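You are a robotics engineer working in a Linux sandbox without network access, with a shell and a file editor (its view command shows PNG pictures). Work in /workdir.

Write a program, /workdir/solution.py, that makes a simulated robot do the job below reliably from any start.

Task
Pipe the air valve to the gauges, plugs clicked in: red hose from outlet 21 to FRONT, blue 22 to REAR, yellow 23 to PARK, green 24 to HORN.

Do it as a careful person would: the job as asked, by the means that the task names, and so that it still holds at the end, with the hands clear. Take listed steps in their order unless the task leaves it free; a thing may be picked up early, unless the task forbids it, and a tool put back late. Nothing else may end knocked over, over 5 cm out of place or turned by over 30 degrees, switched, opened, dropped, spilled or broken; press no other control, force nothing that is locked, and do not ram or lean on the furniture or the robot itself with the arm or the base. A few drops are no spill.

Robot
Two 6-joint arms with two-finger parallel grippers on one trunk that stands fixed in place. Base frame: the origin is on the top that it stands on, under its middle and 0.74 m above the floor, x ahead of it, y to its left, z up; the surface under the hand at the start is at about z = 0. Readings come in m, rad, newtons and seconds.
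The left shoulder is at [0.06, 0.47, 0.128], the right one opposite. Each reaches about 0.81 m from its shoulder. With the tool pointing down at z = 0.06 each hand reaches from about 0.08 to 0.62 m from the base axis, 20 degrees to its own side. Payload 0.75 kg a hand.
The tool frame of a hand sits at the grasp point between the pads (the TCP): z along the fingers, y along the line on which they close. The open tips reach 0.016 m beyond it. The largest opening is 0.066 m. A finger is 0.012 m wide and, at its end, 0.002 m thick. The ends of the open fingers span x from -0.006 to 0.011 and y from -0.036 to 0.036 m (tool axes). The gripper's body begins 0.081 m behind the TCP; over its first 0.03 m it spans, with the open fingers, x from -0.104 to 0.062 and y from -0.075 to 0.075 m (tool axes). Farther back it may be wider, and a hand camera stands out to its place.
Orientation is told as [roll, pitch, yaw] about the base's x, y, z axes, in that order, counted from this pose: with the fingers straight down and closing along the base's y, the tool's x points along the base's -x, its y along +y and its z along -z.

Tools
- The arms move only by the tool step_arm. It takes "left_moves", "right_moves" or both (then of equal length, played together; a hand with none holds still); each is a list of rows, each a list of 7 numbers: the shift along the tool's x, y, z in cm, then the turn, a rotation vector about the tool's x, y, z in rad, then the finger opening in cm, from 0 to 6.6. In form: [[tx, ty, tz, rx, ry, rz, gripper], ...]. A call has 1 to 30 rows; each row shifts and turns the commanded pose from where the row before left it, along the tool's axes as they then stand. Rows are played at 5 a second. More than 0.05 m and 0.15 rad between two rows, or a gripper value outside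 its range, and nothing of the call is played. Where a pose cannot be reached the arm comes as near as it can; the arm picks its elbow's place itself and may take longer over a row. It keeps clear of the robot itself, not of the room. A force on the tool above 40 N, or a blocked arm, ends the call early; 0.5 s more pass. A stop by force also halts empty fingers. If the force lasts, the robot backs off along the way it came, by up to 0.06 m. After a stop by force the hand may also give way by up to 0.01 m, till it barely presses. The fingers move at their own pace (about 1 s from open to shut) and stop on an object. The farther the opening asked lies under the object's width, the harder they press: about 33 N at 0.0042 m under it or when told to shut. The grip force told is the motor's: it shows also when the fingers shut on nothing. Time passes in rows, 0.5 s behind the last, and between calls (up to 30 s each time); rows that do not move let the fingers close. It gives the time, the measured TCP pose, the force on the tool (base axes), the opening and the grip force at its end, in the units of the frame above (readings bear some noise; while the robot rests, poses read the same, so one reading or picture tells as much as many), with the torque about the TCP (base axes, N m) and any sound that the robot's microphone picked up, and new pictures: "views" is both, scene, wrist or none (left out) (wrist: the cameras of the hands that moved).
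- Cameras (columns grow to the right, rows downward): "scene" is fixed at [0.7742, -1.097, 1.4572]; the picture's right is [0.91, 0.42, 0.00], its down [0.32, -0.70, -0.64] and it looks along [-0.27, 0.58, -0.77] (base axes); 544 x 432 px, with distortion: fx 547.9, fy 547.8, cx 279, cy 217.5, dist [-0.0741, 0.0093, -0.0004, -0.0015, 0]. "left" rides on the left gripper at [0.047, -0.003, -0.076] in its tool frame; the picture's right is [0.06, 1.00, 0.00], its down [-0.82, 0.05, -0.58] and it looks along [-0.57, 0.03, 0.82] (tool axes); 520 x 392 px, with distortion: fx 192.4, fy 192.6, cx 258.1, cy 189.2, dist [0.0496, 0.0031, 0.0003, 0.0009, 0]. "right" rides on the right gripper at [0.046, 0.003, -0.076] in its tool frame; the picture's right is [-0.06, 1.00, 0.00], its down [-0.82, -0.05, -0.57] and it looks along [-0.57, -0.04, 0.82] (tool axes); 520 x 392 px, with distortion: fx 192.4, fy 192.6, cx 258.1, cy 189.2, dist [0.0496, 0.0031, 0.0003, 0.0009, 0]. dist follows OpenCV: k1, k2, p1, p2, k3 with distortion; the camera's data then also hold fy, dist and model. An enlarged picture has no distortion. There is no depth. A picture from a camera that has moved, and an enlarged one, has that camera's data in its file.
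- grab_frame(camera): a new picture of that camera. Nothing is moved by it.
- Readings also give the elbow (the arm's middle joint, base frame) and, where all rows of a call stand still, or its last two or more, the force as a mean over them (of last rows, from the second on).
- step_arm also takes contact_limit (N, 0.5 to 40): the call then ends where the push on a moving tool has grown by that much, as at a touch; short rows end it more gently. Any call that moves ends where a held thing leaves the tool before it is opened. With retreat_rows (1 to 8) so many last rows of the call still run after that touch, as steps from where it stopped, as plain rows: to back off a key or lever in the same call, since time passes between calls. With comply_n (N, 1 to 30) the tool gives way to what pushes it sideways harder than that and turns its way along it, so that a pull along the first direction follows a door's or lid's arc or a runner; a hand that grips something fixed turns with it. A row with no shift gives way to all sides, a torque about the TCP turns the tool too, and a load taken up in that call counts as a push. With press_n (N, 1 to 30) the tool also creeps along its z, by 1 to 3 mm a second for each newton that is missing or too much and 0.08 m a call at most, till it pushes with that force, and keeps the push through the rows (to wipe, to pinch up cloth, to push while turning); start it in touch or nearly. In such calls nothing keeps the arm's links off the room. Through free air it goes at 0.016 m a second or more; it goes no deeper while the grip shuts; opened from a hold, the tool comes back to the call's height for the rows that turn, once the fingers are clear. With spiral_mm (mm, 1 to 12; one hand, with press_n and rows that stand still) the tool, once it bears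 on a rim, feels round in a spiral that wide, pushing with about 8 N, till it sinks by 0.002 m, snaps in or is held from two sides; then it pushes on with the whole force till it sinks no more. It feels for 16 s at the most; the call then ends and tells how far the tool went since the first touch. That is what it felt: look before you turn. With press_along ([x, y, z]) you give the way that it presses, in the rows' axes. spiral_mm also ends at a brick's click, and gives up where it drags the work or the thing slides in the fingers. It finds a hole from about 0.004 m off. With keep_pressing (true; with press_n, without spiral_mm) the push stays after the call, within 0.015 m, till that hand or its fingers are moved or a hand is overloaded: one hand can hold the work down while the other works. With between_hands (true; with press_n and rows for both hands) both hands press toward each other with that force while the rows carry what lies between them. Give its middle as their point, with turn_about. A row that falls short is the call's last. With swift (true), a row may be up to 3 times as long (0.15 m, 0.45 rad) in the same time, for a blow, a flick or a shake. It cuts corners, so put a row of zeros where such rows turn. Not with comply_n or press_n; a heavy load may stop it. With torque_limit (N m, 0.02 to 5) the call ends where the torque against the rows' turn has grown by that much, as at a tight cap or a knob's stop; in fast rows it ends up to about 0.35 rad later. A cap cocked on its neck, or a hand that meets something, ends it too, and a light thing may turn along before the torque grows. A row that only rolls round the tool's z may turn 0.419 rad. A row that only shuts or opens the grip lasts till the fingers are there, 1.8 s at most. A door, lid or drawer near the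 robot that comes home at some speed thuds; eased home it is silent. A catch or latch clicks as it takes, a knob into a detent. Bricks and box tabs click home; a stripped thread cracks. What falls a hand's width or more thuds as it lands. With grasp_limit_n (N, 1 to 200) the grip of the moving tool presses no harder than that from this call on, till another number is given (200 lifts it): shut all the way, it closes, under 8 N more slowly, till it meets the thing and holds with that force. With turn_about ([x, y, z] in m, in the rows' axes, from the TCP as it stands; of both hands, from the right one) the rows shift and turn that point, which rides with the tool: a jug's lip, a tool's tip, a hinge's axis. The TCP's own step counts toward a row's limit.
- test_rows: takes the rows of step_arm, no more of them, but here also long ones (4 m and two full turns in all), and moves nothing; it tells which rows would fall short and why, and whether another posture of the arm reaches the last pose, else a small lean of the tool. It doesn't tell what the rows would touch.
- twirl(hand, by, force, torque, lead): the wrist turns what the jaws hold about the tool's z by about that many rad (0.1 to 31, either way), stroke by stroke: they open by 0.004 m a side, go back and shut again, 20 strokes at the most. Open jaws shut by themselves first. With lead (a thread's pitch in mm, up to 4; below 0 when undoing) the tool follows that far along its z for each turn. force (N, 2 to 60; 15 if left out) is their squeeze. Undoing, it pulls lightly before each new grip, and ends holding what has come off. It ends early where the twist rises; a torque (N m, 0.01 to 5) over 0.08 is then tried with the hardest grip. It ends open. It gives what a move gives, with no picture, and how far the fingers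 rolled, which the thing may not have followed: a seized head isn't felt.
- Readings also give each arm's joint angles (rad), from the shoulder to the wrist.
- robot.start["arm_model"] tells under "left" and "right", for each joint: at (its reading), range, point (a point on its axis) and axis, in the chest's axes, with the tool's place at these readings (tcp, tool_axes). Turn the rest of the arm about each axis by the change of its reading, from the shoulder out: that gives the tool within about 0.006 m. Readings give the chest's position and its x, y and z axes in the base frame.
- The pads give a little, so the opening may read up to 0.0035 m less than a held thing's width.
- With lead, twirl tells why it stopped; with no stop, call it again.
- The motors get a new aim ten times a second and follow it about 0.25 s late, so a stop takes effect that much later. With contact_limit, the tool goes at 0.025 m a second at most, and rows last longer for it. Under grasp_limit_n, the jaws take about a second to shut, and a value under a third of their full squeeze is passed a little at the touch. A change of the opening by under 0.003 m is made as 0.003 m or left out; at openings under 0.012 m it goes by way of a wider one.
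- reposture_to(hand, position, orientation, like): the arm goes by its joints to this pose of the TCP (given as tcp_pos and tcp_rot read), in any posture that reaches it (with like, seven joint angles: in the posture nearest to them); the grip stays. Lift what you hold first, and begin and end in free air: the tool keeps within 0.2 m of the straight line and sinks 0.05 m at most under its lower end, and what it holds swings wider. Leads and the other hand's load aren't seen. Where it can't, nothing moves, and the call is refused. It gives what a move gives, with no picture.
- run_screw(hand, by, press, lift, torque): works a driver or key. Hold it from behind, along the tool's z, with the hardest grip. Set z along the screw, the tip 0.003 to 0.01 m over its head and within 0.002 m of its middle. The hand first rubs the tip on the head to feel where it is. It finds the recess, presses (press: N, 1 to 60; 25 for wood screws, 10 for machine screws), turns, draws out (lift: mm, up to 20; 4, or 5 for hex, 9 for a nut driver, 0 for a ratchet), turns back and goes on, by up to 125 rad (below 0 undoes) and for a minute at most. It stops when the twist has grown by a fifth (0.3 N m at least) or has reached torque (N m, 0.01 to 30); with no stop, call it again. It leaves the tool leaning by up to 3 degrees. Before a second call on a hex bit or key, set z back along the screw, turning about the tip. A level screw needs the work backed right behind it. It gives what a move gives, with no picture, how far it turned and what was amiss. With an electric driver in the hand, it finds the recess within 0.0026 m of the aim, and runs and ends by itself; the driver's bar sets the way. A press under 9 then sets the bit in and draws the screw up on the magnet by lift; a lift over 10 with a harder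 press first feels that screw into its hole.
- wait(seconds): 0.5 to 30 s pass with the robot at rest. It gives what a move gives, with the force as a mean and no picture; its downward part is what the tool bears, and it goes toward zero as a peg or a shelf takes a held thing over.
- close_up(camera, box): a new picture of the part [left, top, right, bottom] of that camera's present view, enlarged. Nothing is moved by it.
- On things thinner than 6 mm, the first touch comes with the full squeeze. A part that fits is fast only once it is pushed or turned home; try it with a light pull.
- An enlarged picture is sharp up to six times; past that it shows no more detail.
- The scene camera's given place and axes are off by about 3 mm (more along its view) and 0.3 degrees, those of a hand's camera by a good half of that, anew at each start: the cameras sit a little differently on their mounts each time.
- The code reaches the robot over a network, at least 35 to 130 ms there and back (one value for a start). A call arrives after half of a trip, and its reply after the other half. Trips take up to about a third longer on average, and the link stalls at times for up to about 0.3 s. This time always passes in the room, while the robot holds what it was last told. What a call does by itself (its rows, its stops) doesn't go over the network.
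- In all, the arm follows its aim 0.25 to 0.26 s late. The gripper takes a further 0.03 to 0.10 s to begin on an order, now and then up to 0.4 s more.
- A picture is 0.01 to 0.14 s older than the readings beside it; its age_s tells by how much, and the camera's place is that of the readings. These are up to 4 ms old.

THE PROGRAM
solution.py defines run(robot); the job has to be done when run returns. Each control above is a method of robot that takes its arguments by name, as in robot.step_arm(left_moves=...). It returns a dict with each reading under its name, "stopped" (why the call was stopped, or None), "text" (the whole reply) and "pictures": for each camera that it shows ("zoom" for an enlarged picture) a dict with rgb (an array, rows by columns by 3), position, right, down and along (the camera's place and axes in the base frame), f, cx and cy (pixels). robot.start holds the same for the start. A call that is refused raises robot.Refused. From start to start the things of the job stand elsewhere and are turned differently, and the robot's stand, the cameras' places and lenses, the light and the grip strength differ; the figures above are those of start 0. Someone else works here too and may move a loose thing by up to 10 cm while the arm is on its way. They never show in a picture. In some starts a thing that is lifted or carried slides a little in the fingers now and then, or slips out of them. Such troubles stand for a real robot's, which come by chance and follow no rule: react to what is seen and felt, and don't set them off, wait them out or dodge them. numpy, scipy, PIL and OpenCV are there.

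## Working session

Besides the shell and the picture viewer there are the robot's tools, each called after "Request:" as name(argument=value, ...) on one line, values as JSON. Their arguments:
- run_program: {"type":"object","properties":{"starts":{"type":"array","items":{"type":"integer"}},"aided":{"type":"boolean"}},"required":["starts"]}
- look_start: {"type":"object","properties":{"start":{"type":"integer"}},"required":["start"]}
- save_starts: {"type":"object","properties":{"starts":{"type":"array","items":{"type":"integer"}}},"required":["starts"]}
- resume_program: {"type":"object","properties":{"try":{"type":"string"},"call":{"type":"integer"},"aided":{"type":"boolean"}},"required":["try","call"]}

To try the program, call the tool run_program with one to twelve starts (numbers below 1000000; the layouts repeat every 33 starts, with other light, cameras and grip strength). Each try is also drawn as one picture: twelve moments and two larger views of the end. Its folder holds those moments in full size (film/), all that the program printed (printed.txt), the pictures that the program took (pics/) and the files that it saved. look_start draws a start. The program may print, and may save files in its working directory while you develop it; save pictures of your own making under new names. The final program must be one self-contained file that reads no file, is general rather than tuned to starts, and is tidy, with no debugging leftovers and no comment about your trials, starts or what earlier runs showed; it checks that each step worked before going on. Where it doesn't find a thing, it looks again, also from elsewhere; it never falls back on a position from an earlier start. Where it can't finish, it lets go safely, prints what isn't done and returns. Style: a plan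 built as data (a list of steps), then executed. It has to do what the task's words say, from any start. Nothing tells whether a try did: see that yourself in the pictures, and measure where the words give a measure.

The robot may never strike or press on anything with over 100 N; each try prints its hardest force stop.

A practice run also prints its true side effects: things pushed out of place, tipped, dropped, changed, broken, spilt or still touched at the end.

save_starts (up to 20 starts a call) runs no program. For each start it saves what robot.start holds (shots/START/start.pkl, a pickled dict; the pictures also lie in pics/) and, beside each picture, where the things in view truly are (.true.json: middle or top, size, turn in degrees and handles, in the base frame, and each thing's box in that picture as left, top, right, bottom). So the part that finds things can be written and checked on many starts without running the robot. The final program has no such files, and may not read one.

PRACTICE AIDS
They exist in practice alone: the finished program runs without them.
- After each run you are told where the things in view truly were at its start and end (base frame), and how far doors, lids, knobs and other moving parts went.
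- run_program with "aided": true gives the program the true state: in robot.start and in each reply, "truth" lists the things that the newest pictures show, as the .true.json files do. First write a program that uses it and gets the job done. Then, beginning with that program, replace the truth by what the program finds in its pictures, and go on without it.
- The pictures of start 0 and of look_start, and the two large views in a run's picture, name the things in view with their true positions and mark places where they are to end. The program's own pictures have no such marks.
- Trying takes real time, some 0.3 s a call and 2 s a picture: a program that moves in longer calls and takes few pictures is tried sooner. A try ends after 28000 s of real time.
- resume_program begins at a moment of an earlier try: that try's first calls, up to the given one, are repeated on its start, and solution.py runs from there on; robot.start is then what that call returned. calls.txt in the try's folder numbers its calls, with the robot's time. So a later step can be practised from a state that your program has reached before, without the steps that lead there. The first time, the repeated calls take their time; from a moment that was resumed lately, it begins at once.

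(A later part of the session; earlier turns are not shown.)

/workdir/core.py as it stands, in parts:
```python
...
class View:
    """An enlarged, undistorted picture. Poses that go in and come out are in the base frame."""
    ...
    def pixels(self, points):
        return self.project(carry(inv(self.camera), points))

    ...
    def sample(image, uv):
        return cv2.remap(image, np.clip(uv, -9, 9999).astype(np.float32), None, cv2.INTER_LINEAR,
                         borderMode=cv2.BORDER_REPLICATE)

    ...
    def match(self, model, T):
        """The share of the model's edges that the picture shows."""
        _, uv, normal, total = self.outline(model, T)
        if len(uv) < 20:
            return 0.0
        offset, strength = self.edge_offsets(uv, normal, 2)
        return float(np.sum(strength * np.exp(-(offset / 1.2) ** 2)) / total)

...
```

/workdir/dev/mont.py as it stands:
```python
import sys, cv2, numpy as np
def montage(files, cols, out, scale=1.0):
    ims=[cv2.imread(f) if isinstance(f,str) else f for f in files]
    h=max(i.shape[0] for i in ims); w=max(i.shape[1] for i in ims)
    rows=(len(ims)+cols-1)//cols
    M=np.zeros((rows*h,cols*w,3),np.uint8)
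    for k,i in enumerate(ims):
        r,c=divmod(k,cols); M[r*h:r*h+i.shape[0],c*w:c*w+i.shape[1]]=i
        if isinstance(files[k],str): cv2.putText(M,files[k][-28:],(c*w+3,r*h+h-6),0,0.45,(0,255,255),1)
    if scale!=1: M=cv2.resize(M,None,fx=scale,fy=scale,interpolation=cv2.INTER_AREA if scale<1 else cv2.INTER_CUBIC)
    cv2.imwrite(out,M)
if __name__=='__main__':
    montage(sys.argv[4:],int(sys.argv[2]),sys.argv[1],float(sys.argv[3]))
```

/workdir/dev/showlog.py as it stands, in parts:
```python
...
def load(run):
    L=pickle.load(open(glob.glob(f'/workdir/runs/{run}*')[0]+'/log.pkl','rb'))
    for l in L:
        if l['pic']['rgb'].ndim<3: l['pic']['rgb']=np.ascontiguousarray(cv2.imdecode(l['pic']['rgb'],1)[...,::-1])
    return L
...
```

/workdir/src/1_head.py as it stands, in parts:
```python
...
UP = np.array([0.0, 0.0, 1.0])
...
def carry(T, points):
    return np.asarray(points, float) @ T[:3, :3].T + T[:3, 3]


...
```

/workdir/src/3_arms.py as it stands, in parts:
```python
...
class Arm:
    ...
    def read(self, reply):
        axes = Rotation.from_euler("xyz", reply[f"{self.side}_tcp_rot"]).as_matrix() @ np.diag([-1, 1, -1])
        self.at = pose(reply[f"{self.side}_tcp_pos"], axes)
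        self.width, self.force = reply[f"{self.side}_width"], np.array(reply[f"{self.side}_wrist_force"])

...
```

```bash
cd /workdir && cat dev/harness.py dev/showlog.py dev/resume.py dev/tr.sh dev/seats.py dev/h1.py build.sh; ls runs | tail -30
```

```text
# ================= trial harness (not part of the final program)
import pickle as _pk, time as _time, traceback as _tb
np.set_printoptions(precision=1, suppress=True, linewidth=200)
_LOG, _TXT, _S = [], [], dict(t=0, step='', calls=0)
def _p(*a): _TXT.append(f"{_S['t']:.0f} " + ' '.join(map(str, a)))
def _wrap(cls, name, after=None, before=None):
    f = getattr(cls, name)
    def g(*a, **k):
        if before: before(*a, **k)
        r = f(*a, **k)
        if after: after(r, *a, **k)
        return r
    setattr(cls, name, g)
_STATE = {}
_KEYS = ('aim', 'opening', 'mount', 'route', 'held')
def _snap():
    job = _S.get('job')
    if job is not None:
        _STATE[_S['calls']] = dict(arms={a.side: {k: __import__('copy').copy(getattr(a, k)) for k in _KEYS} for a in job.arms.values()}, seated=set(job.seated), plugs=dict(job.plugs), rig=job.rig, step=_S['step'], port=_S.get('port'))
def _restore(robot):
    job = Job(robot); st = _S['resume']; _S['job'] = job
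    for side, d in st['arms'].items():
        for k, v in d.items():
            if v is not None or k != 'aim': setattr(job.arms[side], k, v)
    job.seated = set(st['seated']); job.plugs = dict(st['plugs']); job.rig = st['rig']; job.surveyed = True
    return job
class _Robot:
    def __init__(s, r):
        s.r, s.start, s.Refused = r, dict(r.start), r.Refused
        if _S.get('resume'): s.start['pictures'] = _S['resume']['pictures']
    def close_up(s, **k):
        r = s.r.close_up(**k); p = r['pictures']['zoom']
        _LOG.append(dict(cam=k['camera'], pic=dict(p, rgb=cv2.imencode('.jpg', p['rgb'][..., ::-1], [1, 97])[1]), tag=_S['step'], fits=[], t=_S['t']))
        _S['calls'] += 1
        return r
    def step_arm(s, **k):
        r = s.r.step_arm(**k); _S['t'] = r['time_s']; _S['calls'] += 1; _snap()
        ex = [l for l in r['text'].split('\n') if not l.startswith(('left_', 'right_', 'chest', 'time_s', 'left joints', 'right joints', 'stopped in', 'stops so far'))]
        if ex or (r['stopped'] and 'as was asked' not in r['stopped']): _p('  !! call', _S['calls'], (r['stopped'] or '')[:150], ex)
        return r
def _loc(r, v, model, guess, pivot, reach, *a, **k):
    T, q = r; kind = 'plug' if model is plug_edges else 'rig'
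    if q > 0: _LOG[-1]['fits'].append((kind, T, q, v.outline(model, T)[1], guess, np.array(pivot), reach))
    _p(f'    pic {len(_LOG)-1} {kind} q {q:.2f} d', (carry(T, pivot) - carry(guess, pivot)) * 1000, 'rot', np.degrees(turn_of(T[:3, :3] @ guess[:3, :3].T)))
_wrap(View, 'locate', _loc)
def _sp(port, job, arm, name, *a):
    if port is None: return _p('  sight', name, 'FAILED')
    _S['port'] = port
    _p(f'  sight {name} tip', job.tip(arm, port) * 1000, 'axis', np.degrees((inv(port) @ arm.at @ arm.held)[:2, 2]), 'held', arm.held[:3, 3] * 1000, np.degrees(np.arctan2(*arm.held[[0, 2], 2])).round(1))
_wrap(Job, 'sight_port', _sp)
_wrap(Job, 'find', lambda r, job, c, names: _p('  found', {n: ((inv(job.rig) @ p)[:3, 3] * 1000, (inv(job.rig) @ p)[:3, 2]) for n, p in job.plugs.items()}))
_wrap(View, 'match', lambda r, v, model, T: _p(f'    port match {r:.2f}') if model is port_edges else None)
for _n in ('feel', 'rock'):
    _wrap(Job, _n, lambda r, job, arm, port, h, f, *a, _n=_n: _p(f'  {_n} {f}', *a, 'tip', job.tip(arm, port) * 1000, 'F', arm.force, 'w', arm.width, 'call', _S['calls']))
_wrap(Job, 'settle', lambda r, job, arm, goal, tol: _p('  settled', (arm.at[:3, 3] - goal[:3, 3]) * 1000, round(np.degrees(apart(arm.at, goal)[1]), 1)))
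_wrap(Job, 'take', lambda r, job, c, name, *a: (lambda arm: _p(f'  gripped {arm.side} w', arm.width, 'held', arm.held[:3, 3] * 1000, np.degrees(np.arctan2(*arm.held[[0, 2], 2])).round(1), 'z', arm.at[2, 3].round(4)))(job.arm_of(name)))
def _mv(r, job, routes, *a, **k):
    for arm, route in routes.items():
        bad = [i for i, T in enumerate(route) if not reaches(arm.side, T)]
        _p(f'    moved {arm.side}', (arm.at[:3, 3] - route[-1][:3, 3]) * 1000, *(['UNREACH', bad, inverse(arm.side, route[bad[0]]).round(2).tolist()] if bad else []))
_wrap(Job, 'move', _mv)
def _step(name):
    def before(job, *a):
        _S['step'] = name + ' ' + ' '.join(map(str, a)); _S['job'] = job; _snap(); _p('STEP', _S['step'], 'call', _S['calls'])
    return before
for _n in ('survey', 'find', 'make_room', 'take', 'bring', 'seat', 'lay_back', 'inspect'):
    if hasattr(Job, _n): _wrap(Job, _n, before=_step(_n))
_ti = Trouble.__init__
def _trouble(self, *a):
    _ti(self, *a); _p('TROUBLE', *a); print(f"{_S['t']:.0f}s [{_S['step']}]", *a)
Trouble.__init__ = _trouble
_run = run
def run(robot):
    R = _Robot(robot); t0 = _time.time()
    try: _run(R)
    except Exception as e:
        _p(_tb.format_exc()); print('EXC', repr(e)[:200])
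    finally:
        job = _S.get('job')
        if job is not None:
            print('seated', len(job.seated), 'real', round(_time.time() - t0))
            if job.rig is not None:
                sc = R.start['pictures']['scene']; c = carry(inv(camera_pose(sc)), job.rig[:3, 3] + [0.04, 0, 0.06]); c = c[:2] / c[2] * sc['f'] + [sc['cx'], sc['cy']]
                x, y = np.clip(c - [90, 71], 0, [544 - 180, 432 - 143]); _S['step'] = 'end'
                R.close_up(camera='scene', box=[int(x), int(y), int(x) + 180, int(y) + 143])
        _pk.dump(_LOG, open('log.pkl', 'wb')); _STATE['pictures'] = {c: {k: (np.zeros(v.shape[:2] + (0,), np.uint8) if k == 'rgb' else v) for k, v in p.items()} for c, p in R.start['pictures'].items()}; _pk.dump(_STATE, open('state.pkl', 'wb')); open('trace.txt', 'w').write('\n'.join(_TXT))
import sys,pickle,glob; sys.path.insert(0,'/workdir/dev')
from mont import *
def load(run):
    L=pickle.load(open(glob.glob(f'/workdir/runs/{run}*')[0]+'/log.pkl','rb'))
    for l in L:
        if l['pic']['rgb'].ndim<3: l['pic']['rgb']=np.ascontiguousarray(cv2.imdecode(l['pic']['rgb'],1)[...,::-1])
    return L
def render(l,label,fit=True):
    im=np.ascontiguousarray(l['pic']['rgb'][...,::-1])
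    for n,f in enumerate(l.get('fits',[])):
        if fit:
            for p in f[3]: cv2.circle(im,tuple(int(x*16) for x in p),9,(0,255,0) if f[0]=='plug' else (255,255,0),-1,cv2.LINE_AA,4)
        cv2.putText(im,f'{f[0]} {f[2]:.2f}',(3+110*n,385),0,0.6,(0,255,255),2)
    cv2.putText(im,f"{label} {l['cam'][0]} {l['tag']}",(3,16),0,0.55,(255,0,255),2)
    return im
if __name__=='__main__':
    # usage: showlog.py cols scale RUN:idx RUN:idx ...
    ims=[]
    for a in sys.argv[3:]:
        run,idx=a.split(':');L=load(run);idx=range(len(L)) if idx=='all' else eval(idx)
        for i in ([idx] if isinstance(idx,int) else idx):
            if i<len(L): ims.append(render(L[i],f'{run[-3:]}/{i%len(L)}'))
    montage(ims,int(sys.argv[1]),'/workdir/view/a.png',float(sys.argv[2]))
# usage: resume.py RUN CALL [script.py]  -> builds solution.py for resume_program
import sys,pickle,glob,base64,subprocess
run,call=sys.argv[1],int(sys.argv[2])
S=pickle.load(open(glob.glob(f'/workdir/runs/{run}*')[0]+'/state.pkl','rb'))
st=dict(S[max(k for k in S if k!='pictures' and k<=call)],pictures=S['pictures'])
print(st['step'],st['seated'])
body=open(sys.argv[3]).read() if len(sys.argv)>3 else ''
open('/tmp/extra.py','w').write(f"import base64\n_S['resume']=_pk.loads(base64.b64decode({base64.b64encode(pickle.dumps(st))!r}))\n_S['calls']={call}\n"+body)
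subprocess.run(['/workdir/build.sh','/tmp/extra.py'])
#!/bin/sh
# tr.sh RUN t0 t1 [grep -v pattern]
awk -v a=$2 -v b=$3 '$1+0>=a && $1+0<=b' /workdir/runs/$1*/trace.txt | grep -v "${4:-zzzz}" | cut -c1-190
import sys,glob,re
for run in sys.argv[1:]:
  for d in sorted(glob.glob(f'/workdir/runs/{run}*')):
    out=[];cur=None
    for l in open(d+'/trace.txt'):
        m=re.match(r'\d+ STEP (\w+) (\S*)',l)
        if m:
            cur=None
            if m[1]=='seat': cur=[m[2]]; out.append(cur)
        if cur is None: continue
        m=re.search(r'(feel|rock) (-?\d+).* tip \[\s*(\S+)\s+(\S+)\s+([^\]\s]+)',l)
        if m and m[2]!='-4': cur.append(f"{m[1][0]}{m[2] if m[1]=='rock' else ''}:{-float(m[5]):.0f}")
        if 'snap' in l: cur.append('*')
        if 'FAILED' in l: cur.append('unseen')
        if 'TROUBLE' in l: cur.append('TROUBLE')
    print(d.split('/')[-1]); [print('   ',' '.join(c)) for c in out]
import sys,pickle,json,time; sys.path.insert(0,'/workdir/dev')
exec(''.join(open(f'/workdir/src/{n}.py').read() for n in ('1_head','2_vision','3_arms','4_job')))
np.set_printoptions(precision=2,suppress=True,linewidth=180)
def truth(s):
    T=json.load(open(f'/workdir/shots/{s}/pics/000_scene.true.json'))['things']
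    r=[x for x in T if x['name'].endswith('rig')][0]
    return pose([*r['centre'][:2],0.059],about_z(np.radians(r['yaw']-90))),T
def undist(p):
    K=np.array([[p['f'],0,p['cx']],[0,p['fy'],p['cy']],[0,0,1]]);K2=K.copy();K2[1,1]=p['f']
    return dict(p,rgb=cv2.undistort(p['rgb'],K,np.array(p['dist']),None,K2))
if __name__=='__main__':
    for name,port in PORTS.items():
        for h,out in ((0,0),(0.06,0.05),(0.24,0.05)):
            Q=[]
            for s in range(33):
                W,_=truth(s);R=W[:3,:3]@tool_axes(port.heading,GRIP_LEAN-np.pi/2)
                p=carry(W,mouth(name)+about_z(port.heading)@[out,0,h-0.012])
                Q.append(inverse(port.side,placed(R,np.array([0.026,0,0.031]),p)))
            print(name,h,np.min(Q,0),np.max(Q,0))
    for s in range(33):
        st=pickle.load(open(f'/workdir/shots/{s}/start.pkl','rb'));W,_=truth(s);o=[]
        for side in SIDES:
            t=time.time();v=View(undist(st['pictures'][side]));M=v.manifold()
            o.append(None if M is None else np.r_[(carry(M,[.03,.1,0])-carry(W,[.03,.1,0]))[:2]*1000,np.degrees(turn_of((M@inv(W))[:3,:3])[2])].round())
        print(s,o,round(time.time()-t,2),end=' | ' if s%2==0 else '\n')
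#!/bin/sh
cd /workdir; cat src/1_head.py src/2_vision.py src/3_arms.py src/4_job.py > core.py
if [ "$1" = final ]; then cp core.py solution.py; else cat core.py dev/harness.py $1 > solution.py; fi
python -c "import ast;ast.parse(open('/workdir/solution.py').read())"
008_start8
009_start8
010_start8
011_start8
012_start8
013_start8
014_start8
015_start8
016_start8
017_start8
018_start8
019_start5
019_start8
020_start8
021_start8
022_start8
023_start0
023_start10
023_start7
023_start8
024_start0
025_start0
026_start8
027_start8
028_start0
028_start10
028_start13
028_start5
028_start7
028_start8
```

View /workdir/start0/pics/000_scene.png

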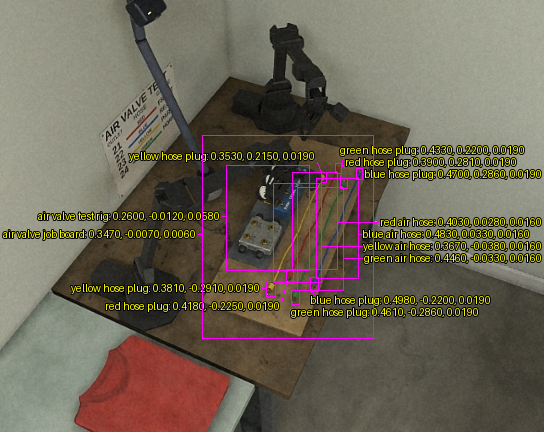

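```bash
cd /workdir && python dev/seats.py 028; for s in 0 5 7 8 10 13; do echo == $s; grep -E "TROUBLE|STEP (seat|lay)" runs/028_start$s/trace.txt | cut -c1-110 | tr '\n' ';' | sed 's/STEP //g; s/ call [0-9]*//g'; echo; done
```

```text
028_start0
    21 f:3 f:7 r14:9 r18:11 * r21:14
    FRONT f:3 f:6 r14:8 r18:10 * r21:15
    22 f:4 r14:8 r18:11 * r21:16
    REAR f:4 f:7 r14:8 r18:11 * r21:15
    23 f:4 r14:8 r18:12 * r21:16
    PARK f:4 r14:9 r18:11 * r21:14
    24 f:3 f:6 r14:10 r18:13 * r21:15
    HORN f:3 f:4 r14:8 r18:11 * r21:14
028_start10
    21 f:3 f:4 r14:9 r18:11 r21:16 * r24:23
    FRONT f:2 f:5 r14:9 r18:12 * r21:14
028_start13
    21 f:4 r14:10 r18:14 * r21:21
    FRONT f:3 f:6 r14:10 r18:12 * r21:15
    22 f:3 f:3 f:4 r14:6 r18:10 r21:13 r24:20 TROUBLE
028_start5
    21 f:3 f:7 r14:8 r18:10 * r21:12
    FRONT f:4 r14:9 r18:13 * r21:16
    22 f:3 f:6 r14:9 r18:11 * r21:16
    REAR f:3 f:5 r14:8 r18:11 * r21:14
    23 f:3 f:6 r14:12 r18:12 r21:12 r24:26 TROUBLE
028_start7
    21 f:4 r14:9 r18:12 * r21:16
    FRONT unseen unseen f:2 f:5 r14:10 r18:12 * r21:16
    22 f:2 f:4 r14:5 r18:8 r21:11 r24:15 * r27:26
    REAR unseen unseen unseen unseen TROUBLE
    REAR unseen unseen unseen unseen TROUBLE
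028_start8
    21 f:4 r14:8 r18:10 r21:13 * r24:15
    FRONT f:5 r14:10 r18:14 * r21:18
    22 f:2 f:6 r14:9 r18:12 * r21:15
    REAR f:3 f:5 r14:9 r18:11 r21:13 * r24:17
    23 f:2 f:5 r14:8 r18:10 r21:13 * r24:15
    PARK f:3 f:3 f:3 f:3 f:3 f:3 unseen unseen f:3 f:4 f:3 TROUBLE
== 0
53 seat 21;98 seat FRONT;186 TROUBLE the plug slipped out of the left hand;186 lay_back ;248 seat 22;293 seat REAR;387 seat 23;426 seat PARK;507 TROUBLE the left hand missed the green plug;507 lay_back ;565 seat 24;612 seat HORN;
== 5
53 seat 21;95 seat FRONT;186 seat 22;234 seat REAR;288 TROUBLE the yellow plug is no longer where it was;288 lay_back ;305 TROUBLE the yellow plug is no longer where it was;305 lay_back ;363 seat 23;410 TROUBLE the plug is not seen in the right hand;410 lay_back ;451 TROUBLE the right hand cannot grip the plug where it lies;451 lay_back ;
== 7
56 seat 21;92 seat FRONT;192 seat 22;249 seat REAR;256 TROUBLE port REAR is not seen;256 lay_back ;312 seat REAR;320 TROUBLE port REAR is not seen;320 lay_back ;347 TROUBLE the blue plug is no longer where it was;347 lay_back ;364 TROUBLE the blue plug is no longer where it was;364 lay_back ;
== 8
55 seat 21;99 seat FRONT;186 seat 22;234 seat REAR;328 seat 23;379 seat PARK;466 TROUBLE the plug does not click into port PARK;466 lay_back ;484 TROUBLE the yellow plug is out of reach;484 lay_back ;490 TROUBLE the yellow plug is out of reach;490 lay_back ;497 TROUBLE the yellow plug is out of reach;497 lay_back ;
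== 10
63 TROUBLE the right hand missed the red plug;63 lay_back ;125 seat 21;183 seat FRONT;248 TROUBLE the right hand missed the blue plug;248 lay_back ;292 TROUBLE the blue plug is no longer where it was;292 lay_back ;306 TROUBLE the blue plug is no longer where it was;306 lay_back ;
== 13
86 seat 21;132 seat FRONT;237 TROUBLE the right hand missed the blue plug;237 lay_back ;298 seat 22;356 TROUBLE a move was stopped: stopped in row 5 (right hand): the arm was blocked; the commanded pose is now ;356 lay_back ;358 TROUBLE the plug slipped out of the right hand;358 lay_back ;396 TROUBLE the blue plug is no longer where it was;396 lay_back ;
```

```bash
cd /workdir && grep -n "STEP seat" runs/028_start7/trace.txt; awk '/STEP seat FRONT/{f=1} f' runs/028_start7/trace.txt | head -40 | cut -c1-150
```

```text
39:56 STEP seat 21 call 31
64:92 STEP seat FRONT call 46
131:192 STEP seat 22 call 92
159:249 STEP seat REAR call 111
221:312 STEP seat REAR call 151
92 STEP seat FRONT call 46
93     moved left [ 1.2  3.  -1. ]
93     pic 18 plug q 0.72 d [-0.1 -0.3 -0.1] rot [ 0.9 -0.1  3.9]
93     pic 18 rig q 0.16 d [-13.    7.8 -23.2] rot [ 2.5 -0.1 -2.4]
93     port match 0.16
93   sight FRONT FAILED
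95     moved left [ -2.    2.3 -10.9]
95     pic 19 plug q 0.72 d [-0.  -0.1 -0.1] rot [ 0.6 -0.3  4.2]
95     pic 19 rig q 0.09 d [ -5.   20.8 -11.1] rot [ 1.7 -0.4 -2.4]
95     port match 0.04
95   sight FRONT FAILED
97     moved left [-0.6  1.1  4. ]
97     pic 20 plug q 0.75 d [-0. -0.  0.] rot [-0.3  0.   3.6]
97     pic 20 rig q 0.42 d [-14.5  15.7 -20.8] rot [ 4.7 -2.4 -3.9]
97     port match 0.90
97   sight FRONT tip [27.7 29.1 67.1] axis [-2.1 -4.7] held [15.5 -2.  23.5] 49.4
100     moved left [3.4 2.6 4.3]
100     pic 21 plug q 0.82 d [-0.1 -0.1 -0.1] rot [ 0.3 -0.5  3.6]
100     pic 21 rig q 0.32 d [-0.8 -3.8  6.5] rot [-0.3 -1.1 -1. ]
100     port match 0.77
100   sight FRONT tip [ 3.9  6.  15.6] axis [-0.6  0.8] held [15.6 -2.  23.5] 49.9
108   settled [-0.1 -0.4  0.5] 0.2
108     pic 22 plug q 0.80 d [0.1 0.2 0.1] rot [-0.7 -0.1  3.7]
108     pic 22 rig q 0.32 d [-0.8 -0.7  0.5] rot [-0.1 -0.3 -0.2]
108     port match 0.72
108   sight FRONT tip [ 0.  -0.3  7.8] axis [-0.6 -0.5] held [15.6 -1.9 23.4] 49.5
114   feel 5 0.008 tip [ 1.1  2.4 -2.1] F [1.  1.  3.5] w 0.0151 call 58
119   feel 5 0.01 tip [-1.1  0.2 -5.3] F [ 0.7 -2.2  2.3] w 0.0151 call 59
119     pic 23 plug q 0.83 d [0.1 0.2 0.2] rot [-4.6  0.9  6.3]
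124   rock 14 tip [  3.5   3.7 -10. ] F [ 0.7 -2.  11.6] w 0.0132 call 61
129   rock 18 tip [  2.9   3.3 -12.2] F [-0.5  0.4 19.6] w 0.0134 call 62
133   !! call 63  ['heard: snap']
133   rock 21 tip [  2.8   3.3 -15.9] F [-0.3 -0.3 19.4] w 0.0134 call 63
136   feel -4 0.003 tip [  3.3   3.1 -15.9] F [-0.1  7.8  0.3] w 0.0134 call 64
137     moved left [-0.1  0.1  0.1]
142     moved left [-2.9  0.1 -2.6]
142 STEP find blue ['22', 'REAR'] call 67
143     moved right [-0.6 -2.8 -1.3]
143     moved left [-2.3  0.5 -2.8]
143     pic 25 plug q 0.83 d [-0.1 -5.6  3.1] rot [89.1  4.8  4.8]
```

```bash
cd /workdir && dev/tr.sh 028_start7 249 257; dev/tr.sh 028_start7 0 30 | head -20; python dev/showlog.py 3 0.9 "028_start7:[18,19,20,38,39,40]"
```

```text
249     moved right [-2.7  1.9 -0.7]
249 STEP seat REAR call 111
250     moved left [-1.6  2.3 -4.9]
250     pic 38 plug q 0.75 d [-0.3 -2.3 -1.2] rot [ 2.  -0.1  3.3]
250     pic 38 rig q 0.18 d [-15.1  17.  -15.3] rot [ 3.   1.1 -3.4]
250     port match 0.17
250   sight REAR FAILED
252     moved left [ -4.2   1.5 -11. ]
252     pic 39 plug q 0.71 d [ 0.  -0.2 -0.1] rot [ 0.5 -0.2  3. ]
252     pic 39 rig q 0.22 d [-6.  37.9 10.6] rot [ 9.1  1.1 -3.2]
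252     port match 0.00
252   sight REAR FAILED
254     moved left [-0.8  1.  -0.4]
254     pic 40 plug q 0.76 d [0.  0.5 0.2] rot [-1.2  0.2  2.5]
254     pic 40 rig q 0.30 d [-19.3  12.6 -17.4] rot [ 5.1 -2.  -4.7]
254     port match 0.16
254   sight REAR FAILED
256     moved left [ -0.6   4.6 -10.6]
256     pic 41 plug q 0.71 d [0.  0.1 0.1] rot [-0.5  0.1  2.8]
256     pic 41 rig q 0.30 d [-16.8  11.9 -18.7] rot [ 4.9  0.3 -4.2]
256     port match 0.10
256   sight REAR FAILED
256 TROUBLE port REAR is not seen
256 STEP lay_back  call 119
0 STEP survey  call 0
1     moved right [ 2.3  1.2 -7.1]
1     moved left [ 0.7  2.1 -0.4]
4     moved right [-1.8  2.6  3.6]
4     moved left [-2.6 -2.   5.4]
4     pic 2 rig q 0.74 d [-25.7 -13.8   2.2] rot [0.1 0.7 3.2]
4     pic 3 rig q 0.71 d [-10.3  -3.   -8.5] rot [ 3.3 -3.6 -2.1]
4 STEP find red ['21', 'FRONT'] call 6
9     moved right [-2.5 -0.8 -7.4]
9     moved left [ 1.6 -2.3 -5.2]
9     pic 5 plug q 0.77 d [ 0.3 -4.4  2.4] rot [89.4  4.9  4.8]
9     pic 5 plug q 0.77 d [ 0.  -0.1  0.1] rot [-0.1 -0.  -0. ]
9     pic 7 plug q 0.57 d [-0.2 -1.9 -5.8] rot [ -4.2 124.2 128.3]
9     pic 7 plug q 0.80 d [0.  0.1 0.3] rot [ 4.3  0.1 -0.3]
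9   found {'21': (array([ 142.7, -227.9,  -35.9]), array([ 0.1, -1. ,  0. ])), 'FRONT': (array([153.2, 323.8, -42.3]), array([0. , 1. , 0.1]))}
9 STEP make_room red 21 call 11
9 STEP make_room red FRONT call 11
9 STEP take red 21 call 11
14     moved right [-1.7 -0.2  1.6]
14     pic 8 plug q 0.72 d [3.5 0.8 0.6] rot [-1.8  3.1 -1.6]
```

View /workdir/view/a.png

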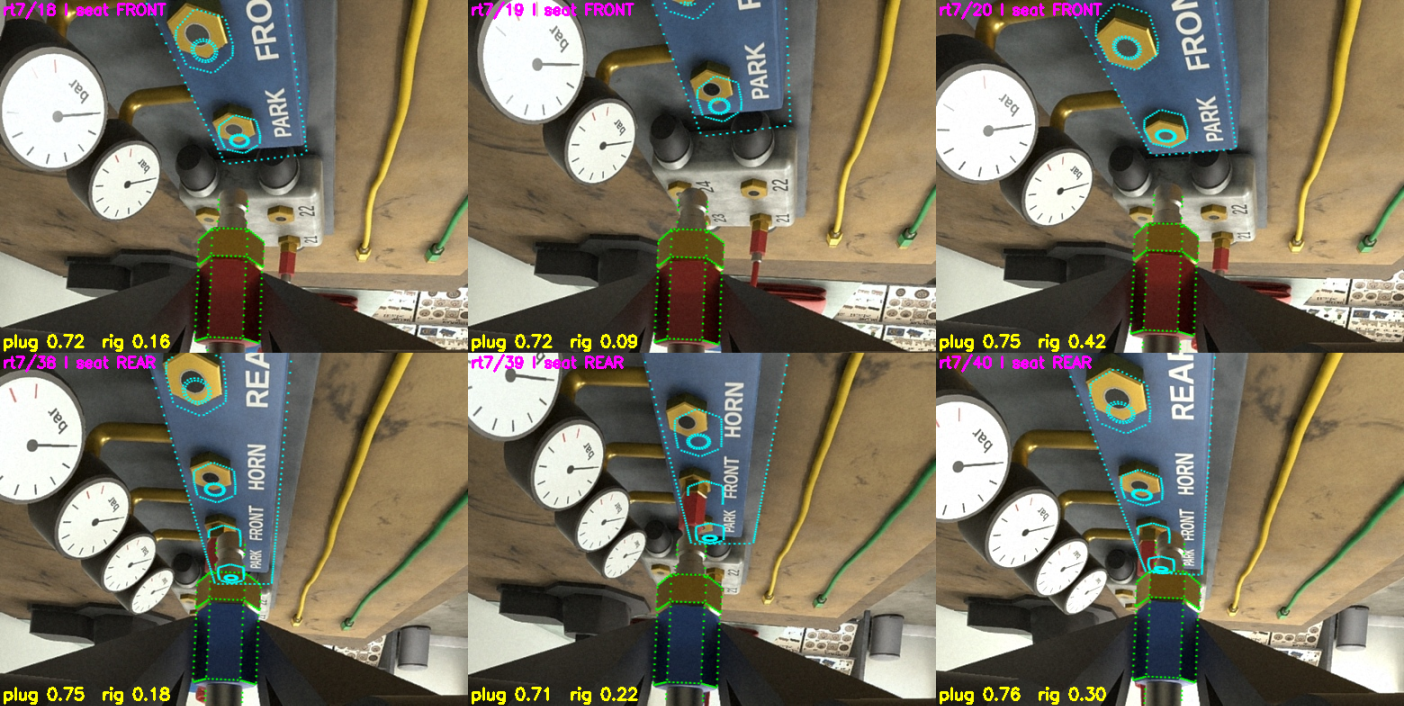

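```bash
cd /workdir && dev/tr.sh 028_start10 40 64; echo; dev/tr.sh 028_start10 222 308; echo; dev/tr.sh 028_start13 215 238; echo; dev/tr.sh 028_start0 490 508
```

```text
43     moved right [ 0.9 -1.7  2.2]
43     pic 15 plug q 0.68 d [ 1.3 -3.2 -5.7] rot [-0.9  0.8 -0.3]
45     moved right [-0.8  2.   7.2]
45     pic 16 plug q 0.76 d [ 0.8 -0.6 -0.9] rot [1.8 0.  0.2]
60   settled [ 0.1 -0.8  0.6] 0.2
61     moved right [-5.2 -1.2 27.9]
63 TROUBLE the right hand missed the red plug
63 STEP lay_back  call 39

224     moved left [-2.9 -0.  -4.4]
224 STEP find blue ['22', 'REAR'] call 107
226     moved right [-2.4  1.7  5.9]
226     moved left [-2.4  0.6 -3.8]
226     pic 36 plug q 0.80 d [-1.8 -5.8  5.5] rot [90.  -0.3 -1.3]
226     pic 36 plug q 0.80 d [-0. -0.  0.] rot [-0. -0.  0.]
226     pic 38 plug q 0.78 d [ 1.1 -1.8 -5.6] rot [  -2.6 -121.3 -130.8]
226     pic 38 plug q 0.78 d [-0.  0.  0.] rot [ 0.1 -0.   0. ]
226   found {'22': (array([ 224. , -231.5,  -33. ]), array([ 0., -1., -0.])), 'REAR': (array([215.4, 309.3, -42.8]), array([-0. ,  1. ,  0.1]))}
226 STEP make_room blue 22 call 112
226 STEP take blue 22 0.2617993877991494 call 112
231     moved right [-2.7  1.5  6.5]
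231     pic 39 plug q 0.65 d [ 0.6 -4.1 -4. ] rot [1.2 0.5 0.3]
233     moved right [-0.6  2.5  7. ]
233     pic 40 plug q 0.74 d [ 2.6  0.4 -1.5] rot [-2.3  0.1 -0.5]
245   settled [-0.6 -0.6 -0.3] 0.2
246     moved right [-11.3   0.7  27.3]
248 TROUBLE the right hand missed the blue plug
248 STEP lay_back  call 121
251     moved right [ 0.  -1.4 -6.2]
253     moved left [-1.1  1.4 -2.7]
255     moved right [ 0.9 -0.6  0.4]
255     moved left [-1.1  1.4 -2.7]
255 STEP find blue ['22', 'REAR'] call 126
256     moved right [-0.2 -0.4  0.5]
256     moved left [-1.1  1.4 -2.7]
256     pic 42 plug q 0.79 d [-1.9 -6.1  6.7] rot [ 80.4 -46.7  45.4]
256     pic 42 plug q 0.79 d [ 0.   0.1 -0.2] rot [ 0.1 -0.1  0. ]
256     pic 44 plug q 0.81 d [ 1.3 -1.5 -5.3] rot [  -2.6 -121.  -131. ]
256     pic 44 plug q 0.80 d [ 0.  0. -0.] rot [ 0.1 -0.   0. ]
256   found {'22': (array([ 224.3, -232.2,  -32. ]), array([ 0., -1.,  0.])), 'REAR': (array([215.3, 309.3, -42.6]), array([-0. ,  1. ,  0.1]))}
256 STEP make_room blue 22 call 131
256 STEP take blue 22 0.2617993877991494 call 131
261     moved right [-3.1 -2.   5.5]
261     pic 45 plug q 0.63 d [ 0.4 -3.6 -4.5] rot [ 1.4 -0.2  0.3]
263     moved right [-1.  -2.1  5.4]
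263     pic 46 plug q 0.75 d [ 2.1  0.4 -2. ] rot [-2.   0.7 -0.6]
271   settled [0.7 0.2 0.5] 0.3
274     moved right [-4.5  1.5 13.3]
275     pic 47 plug q 0.78 d [ 2.3 -2.8 -4.7] rot [ -0.5 -35.9   0.5]
275   gripped right w 0.0133 held [19.4 -0.6 19. ] 74.8 z 0.0315
278     moved right [ 0.1  0.9 -8.4]
281     moved right [ 0.1  2.3 14.9]
284     moved right [ -3.2  -2.5 -12.4]
284 STEP find blue ['22', 'REAR'] call 144
286     moved right [ 0.5  0.5 -4.6]
286     moved left [-1.1  1.5 -2.9]
286     pic 49 plug q 0.77 d [-0.9  0.3  4.6] rot [89.7 -1.2 -2.8]
286     pic 49 plug q 0.77 d [-0.  -0.   0.1] rot [-0.1  0.  -0. ]
286     pic 51 plug q 0.88 d [  0.4  -1.3 -10.4] rot [   4.7 -117.9 -128.1]
286     pic 51 plug q 0.88 d [-0.  0.  0.] rot [0.  0.2 0. ]
286   found {'22': (array([ 217.1, -305.7,  -33.8]), array([-0., -1.,  0.])), 'REAR': (array([193.7, 233.9, -47.5]), array([-0.1,  1. ,  0.1]))}
286 STEP make_room blue REAR call 149
286 STEP take blue 22 call 149
292     moved right [ 1.9 -2.9  2.9]
292     pic 52 plug q 0.69 d [-29.4   7.6  -5.9] rot [-3.  -0.3  1.7]
292 TROUBLE the blue plug is no longer where it was
292 STEP lay_back  call 151
295   !! call 153  ['right hand out of reach, approached as far as the arm can: row 2 (row 2: joint 5 at its end (1 is at the shoulder); short by 0.01 m and 0.0 rad)']
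295     moved right [  1.8  -4.8 -28. ] UNREACH [0] [0.93, 1.08, 0.2, -0.65, 2.27, -0.86]
297     moved left [-1.1  1.5 -2.9]
299     moved right [  0.5  -0.6 -33.8]
299     moved left [-1.1  1.5 -2.9]
299 STEP find blue ['22', 'REAR'] call 156
300     moved right [ -0.2  -0.3 -33.8]
300     moved left [-1.1  1.5 -2.9]
300     pic 54 plug q 0.77 d [-0.8 -0.8  4.4] rot [89.8 -1.5 -2.9]
300     pic 54 plug q 0.78 d [ 0.   0.  -0.1] rot [ 0.1 -0.   0. ]
300     pic 56 plug q 0.86 d [  1.2  -1.2 -10.3] rot [   4.7 -117.8 -128.1]
300     pic 56 plug q 0.86 d [-0.  0.  0.] rot [ 0.1 -0.   0. ]
300   found {'22': (array([ 217.9, -306.6,  -34.3]), array([-0., -1.,  0.])), 'REAR': (array([193.6, 233.9, -47.4]), array([-0.1,  1. ,  0.1]))}
300 STEP make_room blue 22 call 161
300 STEP make_room blue REAR call 161
300 STEP take blue 22 call 161
306     moved right [ -0.7  -3.4 -27.9]
306     pic 57 plug q 0.71 d [-30.4   7.8  -5.7] rot [-2.9 -0.1  1.6]
306 TROUBLE the blue plug is no longer where it was
306 STEP lay_back  call 163

215     moved right [ -3.   -2.7 -13.3]
215 STEP find blue ['22', 'REAR'] call 103
216     moved right [-0.   1.2 -3.3]
216     moved left [-3.9  0.2 -1.8]
216     pic 37 plug q 0.83 d [-1.8 -3.3  6.3] rot [90.5 -7.2 -6. ]
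216     pic 37 plug q 0.83 d [ 0.  0. -0.] rot [0.  0.1 0. ]
216     pic 39 plug q 0.88 d [0.1 3.9 1.1] rot [  3.3 124.  127.6]
216     pic 39 plug q 0.88 d [-0.  0.  0.] rot [-0.  0. -0.]
216   found {'22': (array([ 231. , -291.4,  -32.5]), array([-0., -1., -0.])), 'REAR': (array([219.5, 230.6, -37. ]), array([-0.1,  1. ,  0. ]))}
216 STEP make_room blue REAR call 108
216 STEP take blue 22 call 108
222     moved right [-1.  -2.8  2.7]
222     pic 40 plug q 0.65 d [-1.6 -0.2 -9.5] rot [ 5.5 -2.   3.6]
224     moved right [-0.3 -0.2  3.8]
224     pic 41 plug q 0.72 d [-0.6 -2.1 -0.2] rot [-7.9  0.7 -2.2]
232   settled [-0.4  0.8  0.2] 0.4
235     moved right [-3.1  2.6 23.8]
237 TROUBLE the right hand missed the blue plug
237 STEP lay_back  call 116

490     moved left [-3.3 -3.   0.4]
490     pic 75 plug q 0.69 d [  3.3 -17.1   8.3] rot [-0.9 -2.3 -1. ]
491     moved left [-1.7 -1.1  1.4]
491     pic 76 plug q 0.65 d [-1.2 -1.1  1.8] rot [3.5 0.6 0.1]
503   settled [ 0.6 -0.6  1.1] 0.1
506     moved left [ 1.  -3.7 19.9]
507 TROUBLE the left hand missed the green plug
507 STEP lay_back  call 236
508     moved right [-0.5 -0.6 12.5]
```

```bash
cd /workdir && dev/tr.sh 028_start5 278 345 moved; python dev/showlog.py 4 0.7 "028_start5:[48,49,50,51,52,53,54]" "028_start10:[52]"
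```

```text
279 STEP find yellow ['23', 'PARK'] call 121
281     pic 41 plug q 0.61 d [1.2 7.3 1.2] rot [91.8 -2.2 -4.2]
281     pic 41 plug q 0.73 d [-0.1 -0.  -0.4] rot [-4.2  0.1  1. ]
281     pic 43 plug q 0.67 d [-0.4 -6.2 -2.4] rot [   0.6 -127.  -127.3]
281     pic 43 plug q 0.80 d [-0.1 -0.3 -0.5] rot [ 2.9  0.3 -0.6]
281   found {'23': (array([  98.4, -306.4,  -37.1]), array([-0., -1.,  0.])), 'PARK': (array([113.1, 239.6, -40.6]), array([-0. ,  1. ,  0.1]))}
281 STEP make_room yellow 23 call 126
281 STEP make_room yellow PARK call 126
281 STEP take yellow 23 call 126
287     pic 44 plug q 0.81 d [9.9 0.8 4.2] rot [-0.2 -3.3  0.5]
288     pic 45 plug q 0.86 d [-1.   1.5 -0.6] rot [-0.  -0.1  0.1]
288 TROUBLE the yellow plug is no longer where it was
288 STEP lay_back  call 130
296 STEP find yellow ['23', 'PARK'] call 135
297     pic 47 plug q 0.69 d [-1.5 -6.4  0.8] rot [87.8 -1.4 -3.3]
297     pic 47 plug q 0.69 d [0. 0. 0.] rot [ 0.  -0.1  0. ]
297     pic 49 plug q 0.67 d [-0.5 -3.7 -2.3] rot [   0.7 -127.  -127.3]
297     pic 49 plug q 0.80 d [-0.1 -0.2 -0.3] rot [ 2.9  0.  -0.6]
297   found {'23': (array([  98.3, -306.5,  -37.1]), array([-0., -1.,  0.])), 'PARK': (array([113.1, 240.1, -40.3]), array([-0. ,  1. ,  0.1]))}
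297 STEP make_room yellow 23 call 140
297 STEP make_room yellow PARK call 140
297 STEP take yellow 23 call 140
303     pic 50 plug q 0.82 d [9.8 1.  4.3] rot [-0.3 -3.2  0.5]
305     pic 51 plug q 0.85 d [-0.9  1.2 -1. ] rot [-0.2 -0.2  0.1]
305 TROUBLE the yellow plug is no longer where it was
305 STEP lay_back  call 144
312 STEP find yellow ['23', 'PARK'] call 149
313     pic 53 plug q 0.51 d [1.8 0.2 7.1] rot [  4.8 130.  122. ]
313     pic 53 plug q 0.51 d [ 0.  -0.   0.1] rot [-0.1 -0.1  0. ]
313     pic 55 plug q 0.66 d [-0.5 -2.5 -2.5] rot [   0.6 -127.  -127.2]
313     pic 55 plug q 0.79 d [-0.  -0.1 -0.2] rot [ 3.   0.1 -0.6]
313   found {'23': (array([ 101.4, -281.5,  -32.4]), array([ 0.1,  1. , -0.1])), 'PARK': (array([113.2, 240.1, -40.4]), array([-0. ,  1. ,  0.1]))}
313 STEP make_room yellow 23 call 154
313 STEP make_room yellow PARK call 154
313 STEP take yellow 23 call 154
323     pic 56 plug q 0.62 d [ -1.1  17.1 -10.1] rot [0.9 1.7 2.2]
325     pic 57 plug q 0.61 d [1.8 1.  1.5] rot [-0.5  0.1  0. ]
333   settled [ 0.2 -0.8  0.1] 0.3
337     pic 58 plug q 0.57 d [ 0.6 -1.   2.8] rot [1.6 3.5 0.3]
337   gripped right w 0.0152 held [16.8  0.5 19.2] 53.5 z 0.0264
337 STEP take yellow PARK call 163
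340     pic 59 plug q 0.68 d [ 3.4 -8.4  4.4] rot [ 0.7 -2.2 -0.6]
342     pic 60 plug q 0.67 d [-0.8 -1.9  1.9] rot [-1.2  0.5 -0.3]
```

View /workdir/view/a.png

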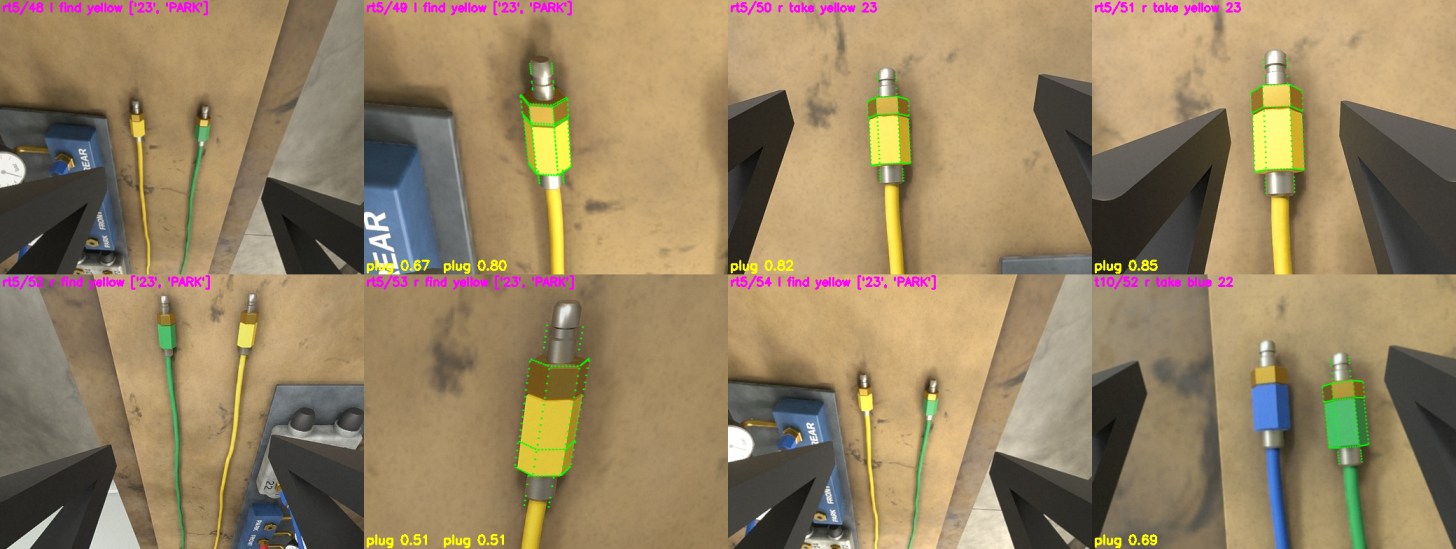

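```bash
cd /workdir && cat > dev/c1.py <<'E'
exec(open('/workdir/dev/h1.py').read().split("if __name__")[0])
from showlog import load
import collections
D=collections.defaultdict(list)
def lg(c): l=np.log(c+12); return np.array([l[0]-l[1],l[2]-l[1],c.max()])
for run in ['028_start0','028_start5','028_start7','028_start8','028_start10','028_start13']:
    for i,l in enumerate(load(run)):
        w=l['tag'].split()
        if w[0] not in('find','take') or not l['fits'] or l['fits'][-1][2]<0.63: continue
        v=View(l['pic']);T=l['fits'][-1][1]
        def col(z0,z1,x=0): return np.median(v.sample(v.rgb,v.pixels(carry(T,np.outer(np.linspace(z0,z1,7),UP))+x*v.camera[:3,0])[None])[0],0)
        D[w[1]].append(lg(col(-.023,-.011)));D[w[1]+' hose'].append(lg(col(-.046,-.04)));D['nose'].append(lg(col(.007,.012)));D['collar'].append(lg(col(-.005,-.002)))
        D['board'].append(lg(col(.025,.03)))
for k,v in D.items():
    v=np.array(v);print(k,len(v),*[np.percentile(v[:,j],[0,5,50,95,100]) for j in range(3)], np.percentile(-v[:,1]-1.5*v[:,0],[0,5,50,95,100]))
E
python dev/c1.py; python - <<'E'
import json
d=json.load(open('/workdir/shots/3/pics/000_left.true.json'));print(json.dumps(d)[:1200])
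E
```

```text
red 59 [0.77 0.8  0.94 1.04 1.09] [-0.19 -0.17 -0.11 -0.05 -0.05] [112.81 133.04 216.87 246.88 250.13] [-1.5  -1.44 -1.31 -1.11 -1.01]
red hose 59 [0.85 0.93 1.03 1.1  1.14] [-0.21 -0.17 -0.11 -0.08 -0.06] [ 63.89  79.16 191.19 227.39 236.46] [-1.53 -1.51 -1.43 -1.26 -1.18]
nose 183 [-0.03  0.    0.05  0.12  0.19] [-1.43 -0.22 -0.15 -0.07  0.06] [ 87.35 116.83 161.73 229.4  253.23] [-0.02  0.02  0.06  0.13  1.15]
collar 183 [-0.31  0.14  0.21  0.27  0.77] [-1.31 -0.9  -0.82 -0.66  0.4 ] [ 99.45 124.91 173.68 243.29 254.39] [-0.77  0.35  0.5   0.59  1.06]
board 183 [-0.04  0.11  0.18  0.24  0.27] [-1.37 -0.4  -0.33 -0.24  0.08] [100.99 125.86 168.43 210.76 254.34] [-0.1   0.    0.06  0.13  1.09]
blue 80 [-0.77 -0.49 -0.37 -0.21 -0.04] [-0.5   0.35  0.46  0.52  0.55] [ 88.12 112.89 191.79 245.73 254.38] [-0.07 -0.05  0.09  0.22  1.65]
blue hose 80 [-0.86 -0.55 -0.45 -0.33 -0.12] [-0.56  0.4   0.5   0.55  0.55] [ 63.05  71.9  162.26 209.6  230.11] [0.02 0.06 0.17 0.28 1.84]
yellow 29 [0.   0.02 0.14 0.21 0.23] [-1.42 -1.34 -1.04 -0.69 -0.61] [141.89 193.61 236.21 254.51 254.61] [0.61 0.64 0.81 1.06 1.17]
yellow hose 29 [0.06 0.08 0.18 0.23 0.25] [-1.41 -1.35 -1.19 -0.95 -0.89] [ 91.77 133.42 219.83 254.32 254.46] [0.56 0.82 0.95 1.06 1.1 ]
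green 15 [-0.78 -0.77 -0.68 -0.51 -0.51] [-0.62 -0.61 -0.57 -0.47 -0.47] [ 98.1  113.98 150.97 180.68 186.28] [1.23 1.23 1.58 1.77 1.78]
green hose 15 [-0.83 -0.82 -0.76 -0.66 -0.66] [-0.64 -0.64 -0.6  -0.54 -0.54] [ 73.64  75.49 130.95 157.8  159.37] [1.53 1.54 1.74 1.88 1.88]
{"time_s": 0.0, "things": [{"name": "red air hose", "centre": [0.392, 0.069, 0.016], "corners": [[0.402, 0.3, 0.019], [0.402, 0.3, 0.019], [0.384, -0.162, 0.019], [0.384, -0.162, 0.019]], "top_z": 0.019, "box": [57, 130, 339, 150]}, {"name": "red hose plug", "centre": [0.383, -0.184, 0.019], "size": [0.015, 0.017, 0.049], "yaw": -92.0, "tilt": 91, "foot_top_z": [0.012, 0.027], "box": [19, 124, 61, 137]}, {"name": "red hose plug", "centre": [0.403, 0.322, 0.019], "size": [0.015, 0.017, 0.049], "yaw": -91.0, "tilt": 91, "foot_top_z": [0.012, 0.027], "box": [337, 143, 367, 153]}, {"name": "blue air hose", "centre": [0.472, 0.066, 0.016], "corners": [[0.482, 0.297, 0.019], [0.482, 0.297, 0.019], [0.463, -0.165, 0.019], [0.463, -0.165, 0.019]], "top_z": 0.019, "box": [186, 178, 321, 187]}, {"name": "blue hose plug", "centre": [0.463, -0.187, 0.019], "size": [0.015, 0.017, 0.049], "yaw": -91.0, "tilt": 91, "foot_top_z": [0.012, 0.027]}, {"name": "yellow air hose", "centre": [0.35, 0.007, 0.016], "corners": [[0.359, 0.237, 0.019], [0.359, 0.237, 0.019], [0.341, -0.224, 0.019], [0.341, -0.224, 0.019]], "top_z": 0.019, "box": [-15, 97, 306, 124]}, {"name": "yellow hose plug", "centre": [0.3
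```

```bash
cd /workdir && cat > dev/c2.py <<'E'
import glob,re,sys
for d in sorted(glob.glob(f'/workdir/runs/{sys.argv[1]}*')):
    print(d.split('/')[-1]);first=False
    rows={'r':[],'l':[]}
    for l in open(d+'/trace.txt'):
        m=re.match(r'\d+ STEP (\w+) (\S*)',l)
        if m: first=m[1] in('seat','survey');name=m[2] or 'survey';n=0
        m=re.search(r'rig q (\S+) d (.*)',l)
        if m and first:
            side='r' if name[0]=='2' or (name=='survey' and n==0) else 'l'
            n+=1
            if name=='survey' or float(m[1])>.3: rows[side].append(f'{name:6} q{m[1]} '+re.sub(r'\s+',' ',m[2])); first=name=='survey'
    for a,b in __import__('itertools').zip_longest(rows['r'],rows['l'],fillvalue=''): print(f'  {a:62}| {b}')
E
python dev/c2.py 028
```

```text
028_start0
  survey q0.82 [-1.6 5.3 -4. ] rot [-0.6 -0.9 1.1]              | survey q0.72 [-0.6 15.3 -0.5] rot [ 2. -2.6 0.5]
  21     q0.87 [-5.6 -2. -8.5] rot [-2. -1.1 1. ]               | FRONT  q0.31 [-3.8 10.2 -6.6] rot [ 3.6 0.2 -2.9]
  22     q0.33 [-4.1 4.7 2. ] rot [-0.6 -0.7 1.3]               | REAR   q0.46 [-5.5 8.2 -9. ] rot [ 3. -0.5 -3. ]
  23     q0.75 [-7.2 -3. -8.7] rot [-1.9 -1.2 0.6]              | HORN   q0.54 [ -0.7 8.7 -10.4] rot [ 3.6 -1.9 -2.4]
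  24     q0.83 [-4.5 6.5 2.7] rot [-0.5 -1.9 1. ]               | 
028_start10
  survey q0.83 [-19.1 1.7 3.5] rot [ 0.9 1.2 -1.3]              | survey q0.70 [-0.8 16.8 -2.2] rot [ 3.6 -1.6 -1.2]
  21     q0.77 [ 4. -2.8 5.3] rot [ 1. 0.7 -0.8]                | FRONT  q0.36 [-11. 7.2 -6.9] rot [ 4.7 2.2 -1.9]
028_start13
  survey q0.86 [ 7. 36.5 1.9] rot [ 1.9 -0.1 2.1]               | survey q0.73 [-6.7 24.7 -0.5] rot [ 0. -1.5 5.2]
  21     q0.88 [ 8.2 -2.9 3.3] rot [ 0.4 0.5 -3.4]              | FRONT  q0.37 [1.8 0.6 1.6] rot [1.9 0.9 0.5]
  22     q0.32 [-10.3 8.4 -0.8] rot [ 1.1 0.9 -1.5]             | 
028_start5
  survey q0.82 [ 0.1 11.4 -2.2] rot [-1.9 0.3 -0.1]             | survey q0.74 [-5.3 27.8 0.1] rot [ 1.9 -1.8 2.6]
  21     q0.91 [-10.4 -3. -3.9] rot [-0.9 2.6 -0.7]             | FRONT  q0.36 [-2.8 4.9 -3.2] rot [ 2.7 0.6 -2.7]
  23     q0.67 [-16.5 -5. -3.5] rot [-1.4 2.4 -1.7]             | REAR   q0.45 [-2.1 1.8 -4.9] rot [ 1.6 -0.4 -2.8]
028_start7
  survey q0.74 [-25.7 -13.8 2.2] rot [0.1 0.7 3.2]              | survey q0.71 [-10.3 -3. -8.5] rot [ 3.3 -3.6 -2.1]
  21     q0.77 [1.1 7.8 4.1] rot [ 1. -2.3 3.2]                 | FRONT  q0.42 [-14.5 15.7 -20.8] rot [ 4.7 -2.4 -3.9]
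  22     q0.35 [ 4.6 -2.7 1.2] rot [-2.2 -0.1 2.3]              | survey q0.72 [ 0.3 -36.7 -6.3] rot [ 3.9 -3.7 1.1]
  survey q0.82 [-14.4 -49.5 1.9] rot [0.2 0.5 5.1]              | survey q0.71 [ -0.4 -36.8 -7.8] rot [ 3.6 -3.6 3. ]
  survey q0.80 [ -6.4 -50.1 1.7] rot [0. 0.4 7.1]               | 
028_start8
  survey q0.80 [-1.1 0.1 -2.9] rot [ 0. -0.4 0.5]               | survey q0.73 [ 3.3 -3.4 -0.1] rot [-0.8 -0.1 -2.5]
  21     q0.89 [ 4.1 2.7 -2.6] rot [-0.2 -2.4 0.5]              | FRONT  q0.37 [6.9 3.9 4.9] rot [0.4 0.5 0.1]
  22     q0.32 [ 1.2 0.6 -1.5] rot [-1.9 -0.8 0.9]              | REAR   q0.50 [7.8 2.5 3.1] rot [-0.3 -1. 0.3]
  23     q0.83 [ 3.5 4. -2.8] rot [ 0.1 -2.3 0.5]               | PARK   q0.36 [ 2.1 -2.3 3.5] rot [-0.7 -0.4 -1.1]
```

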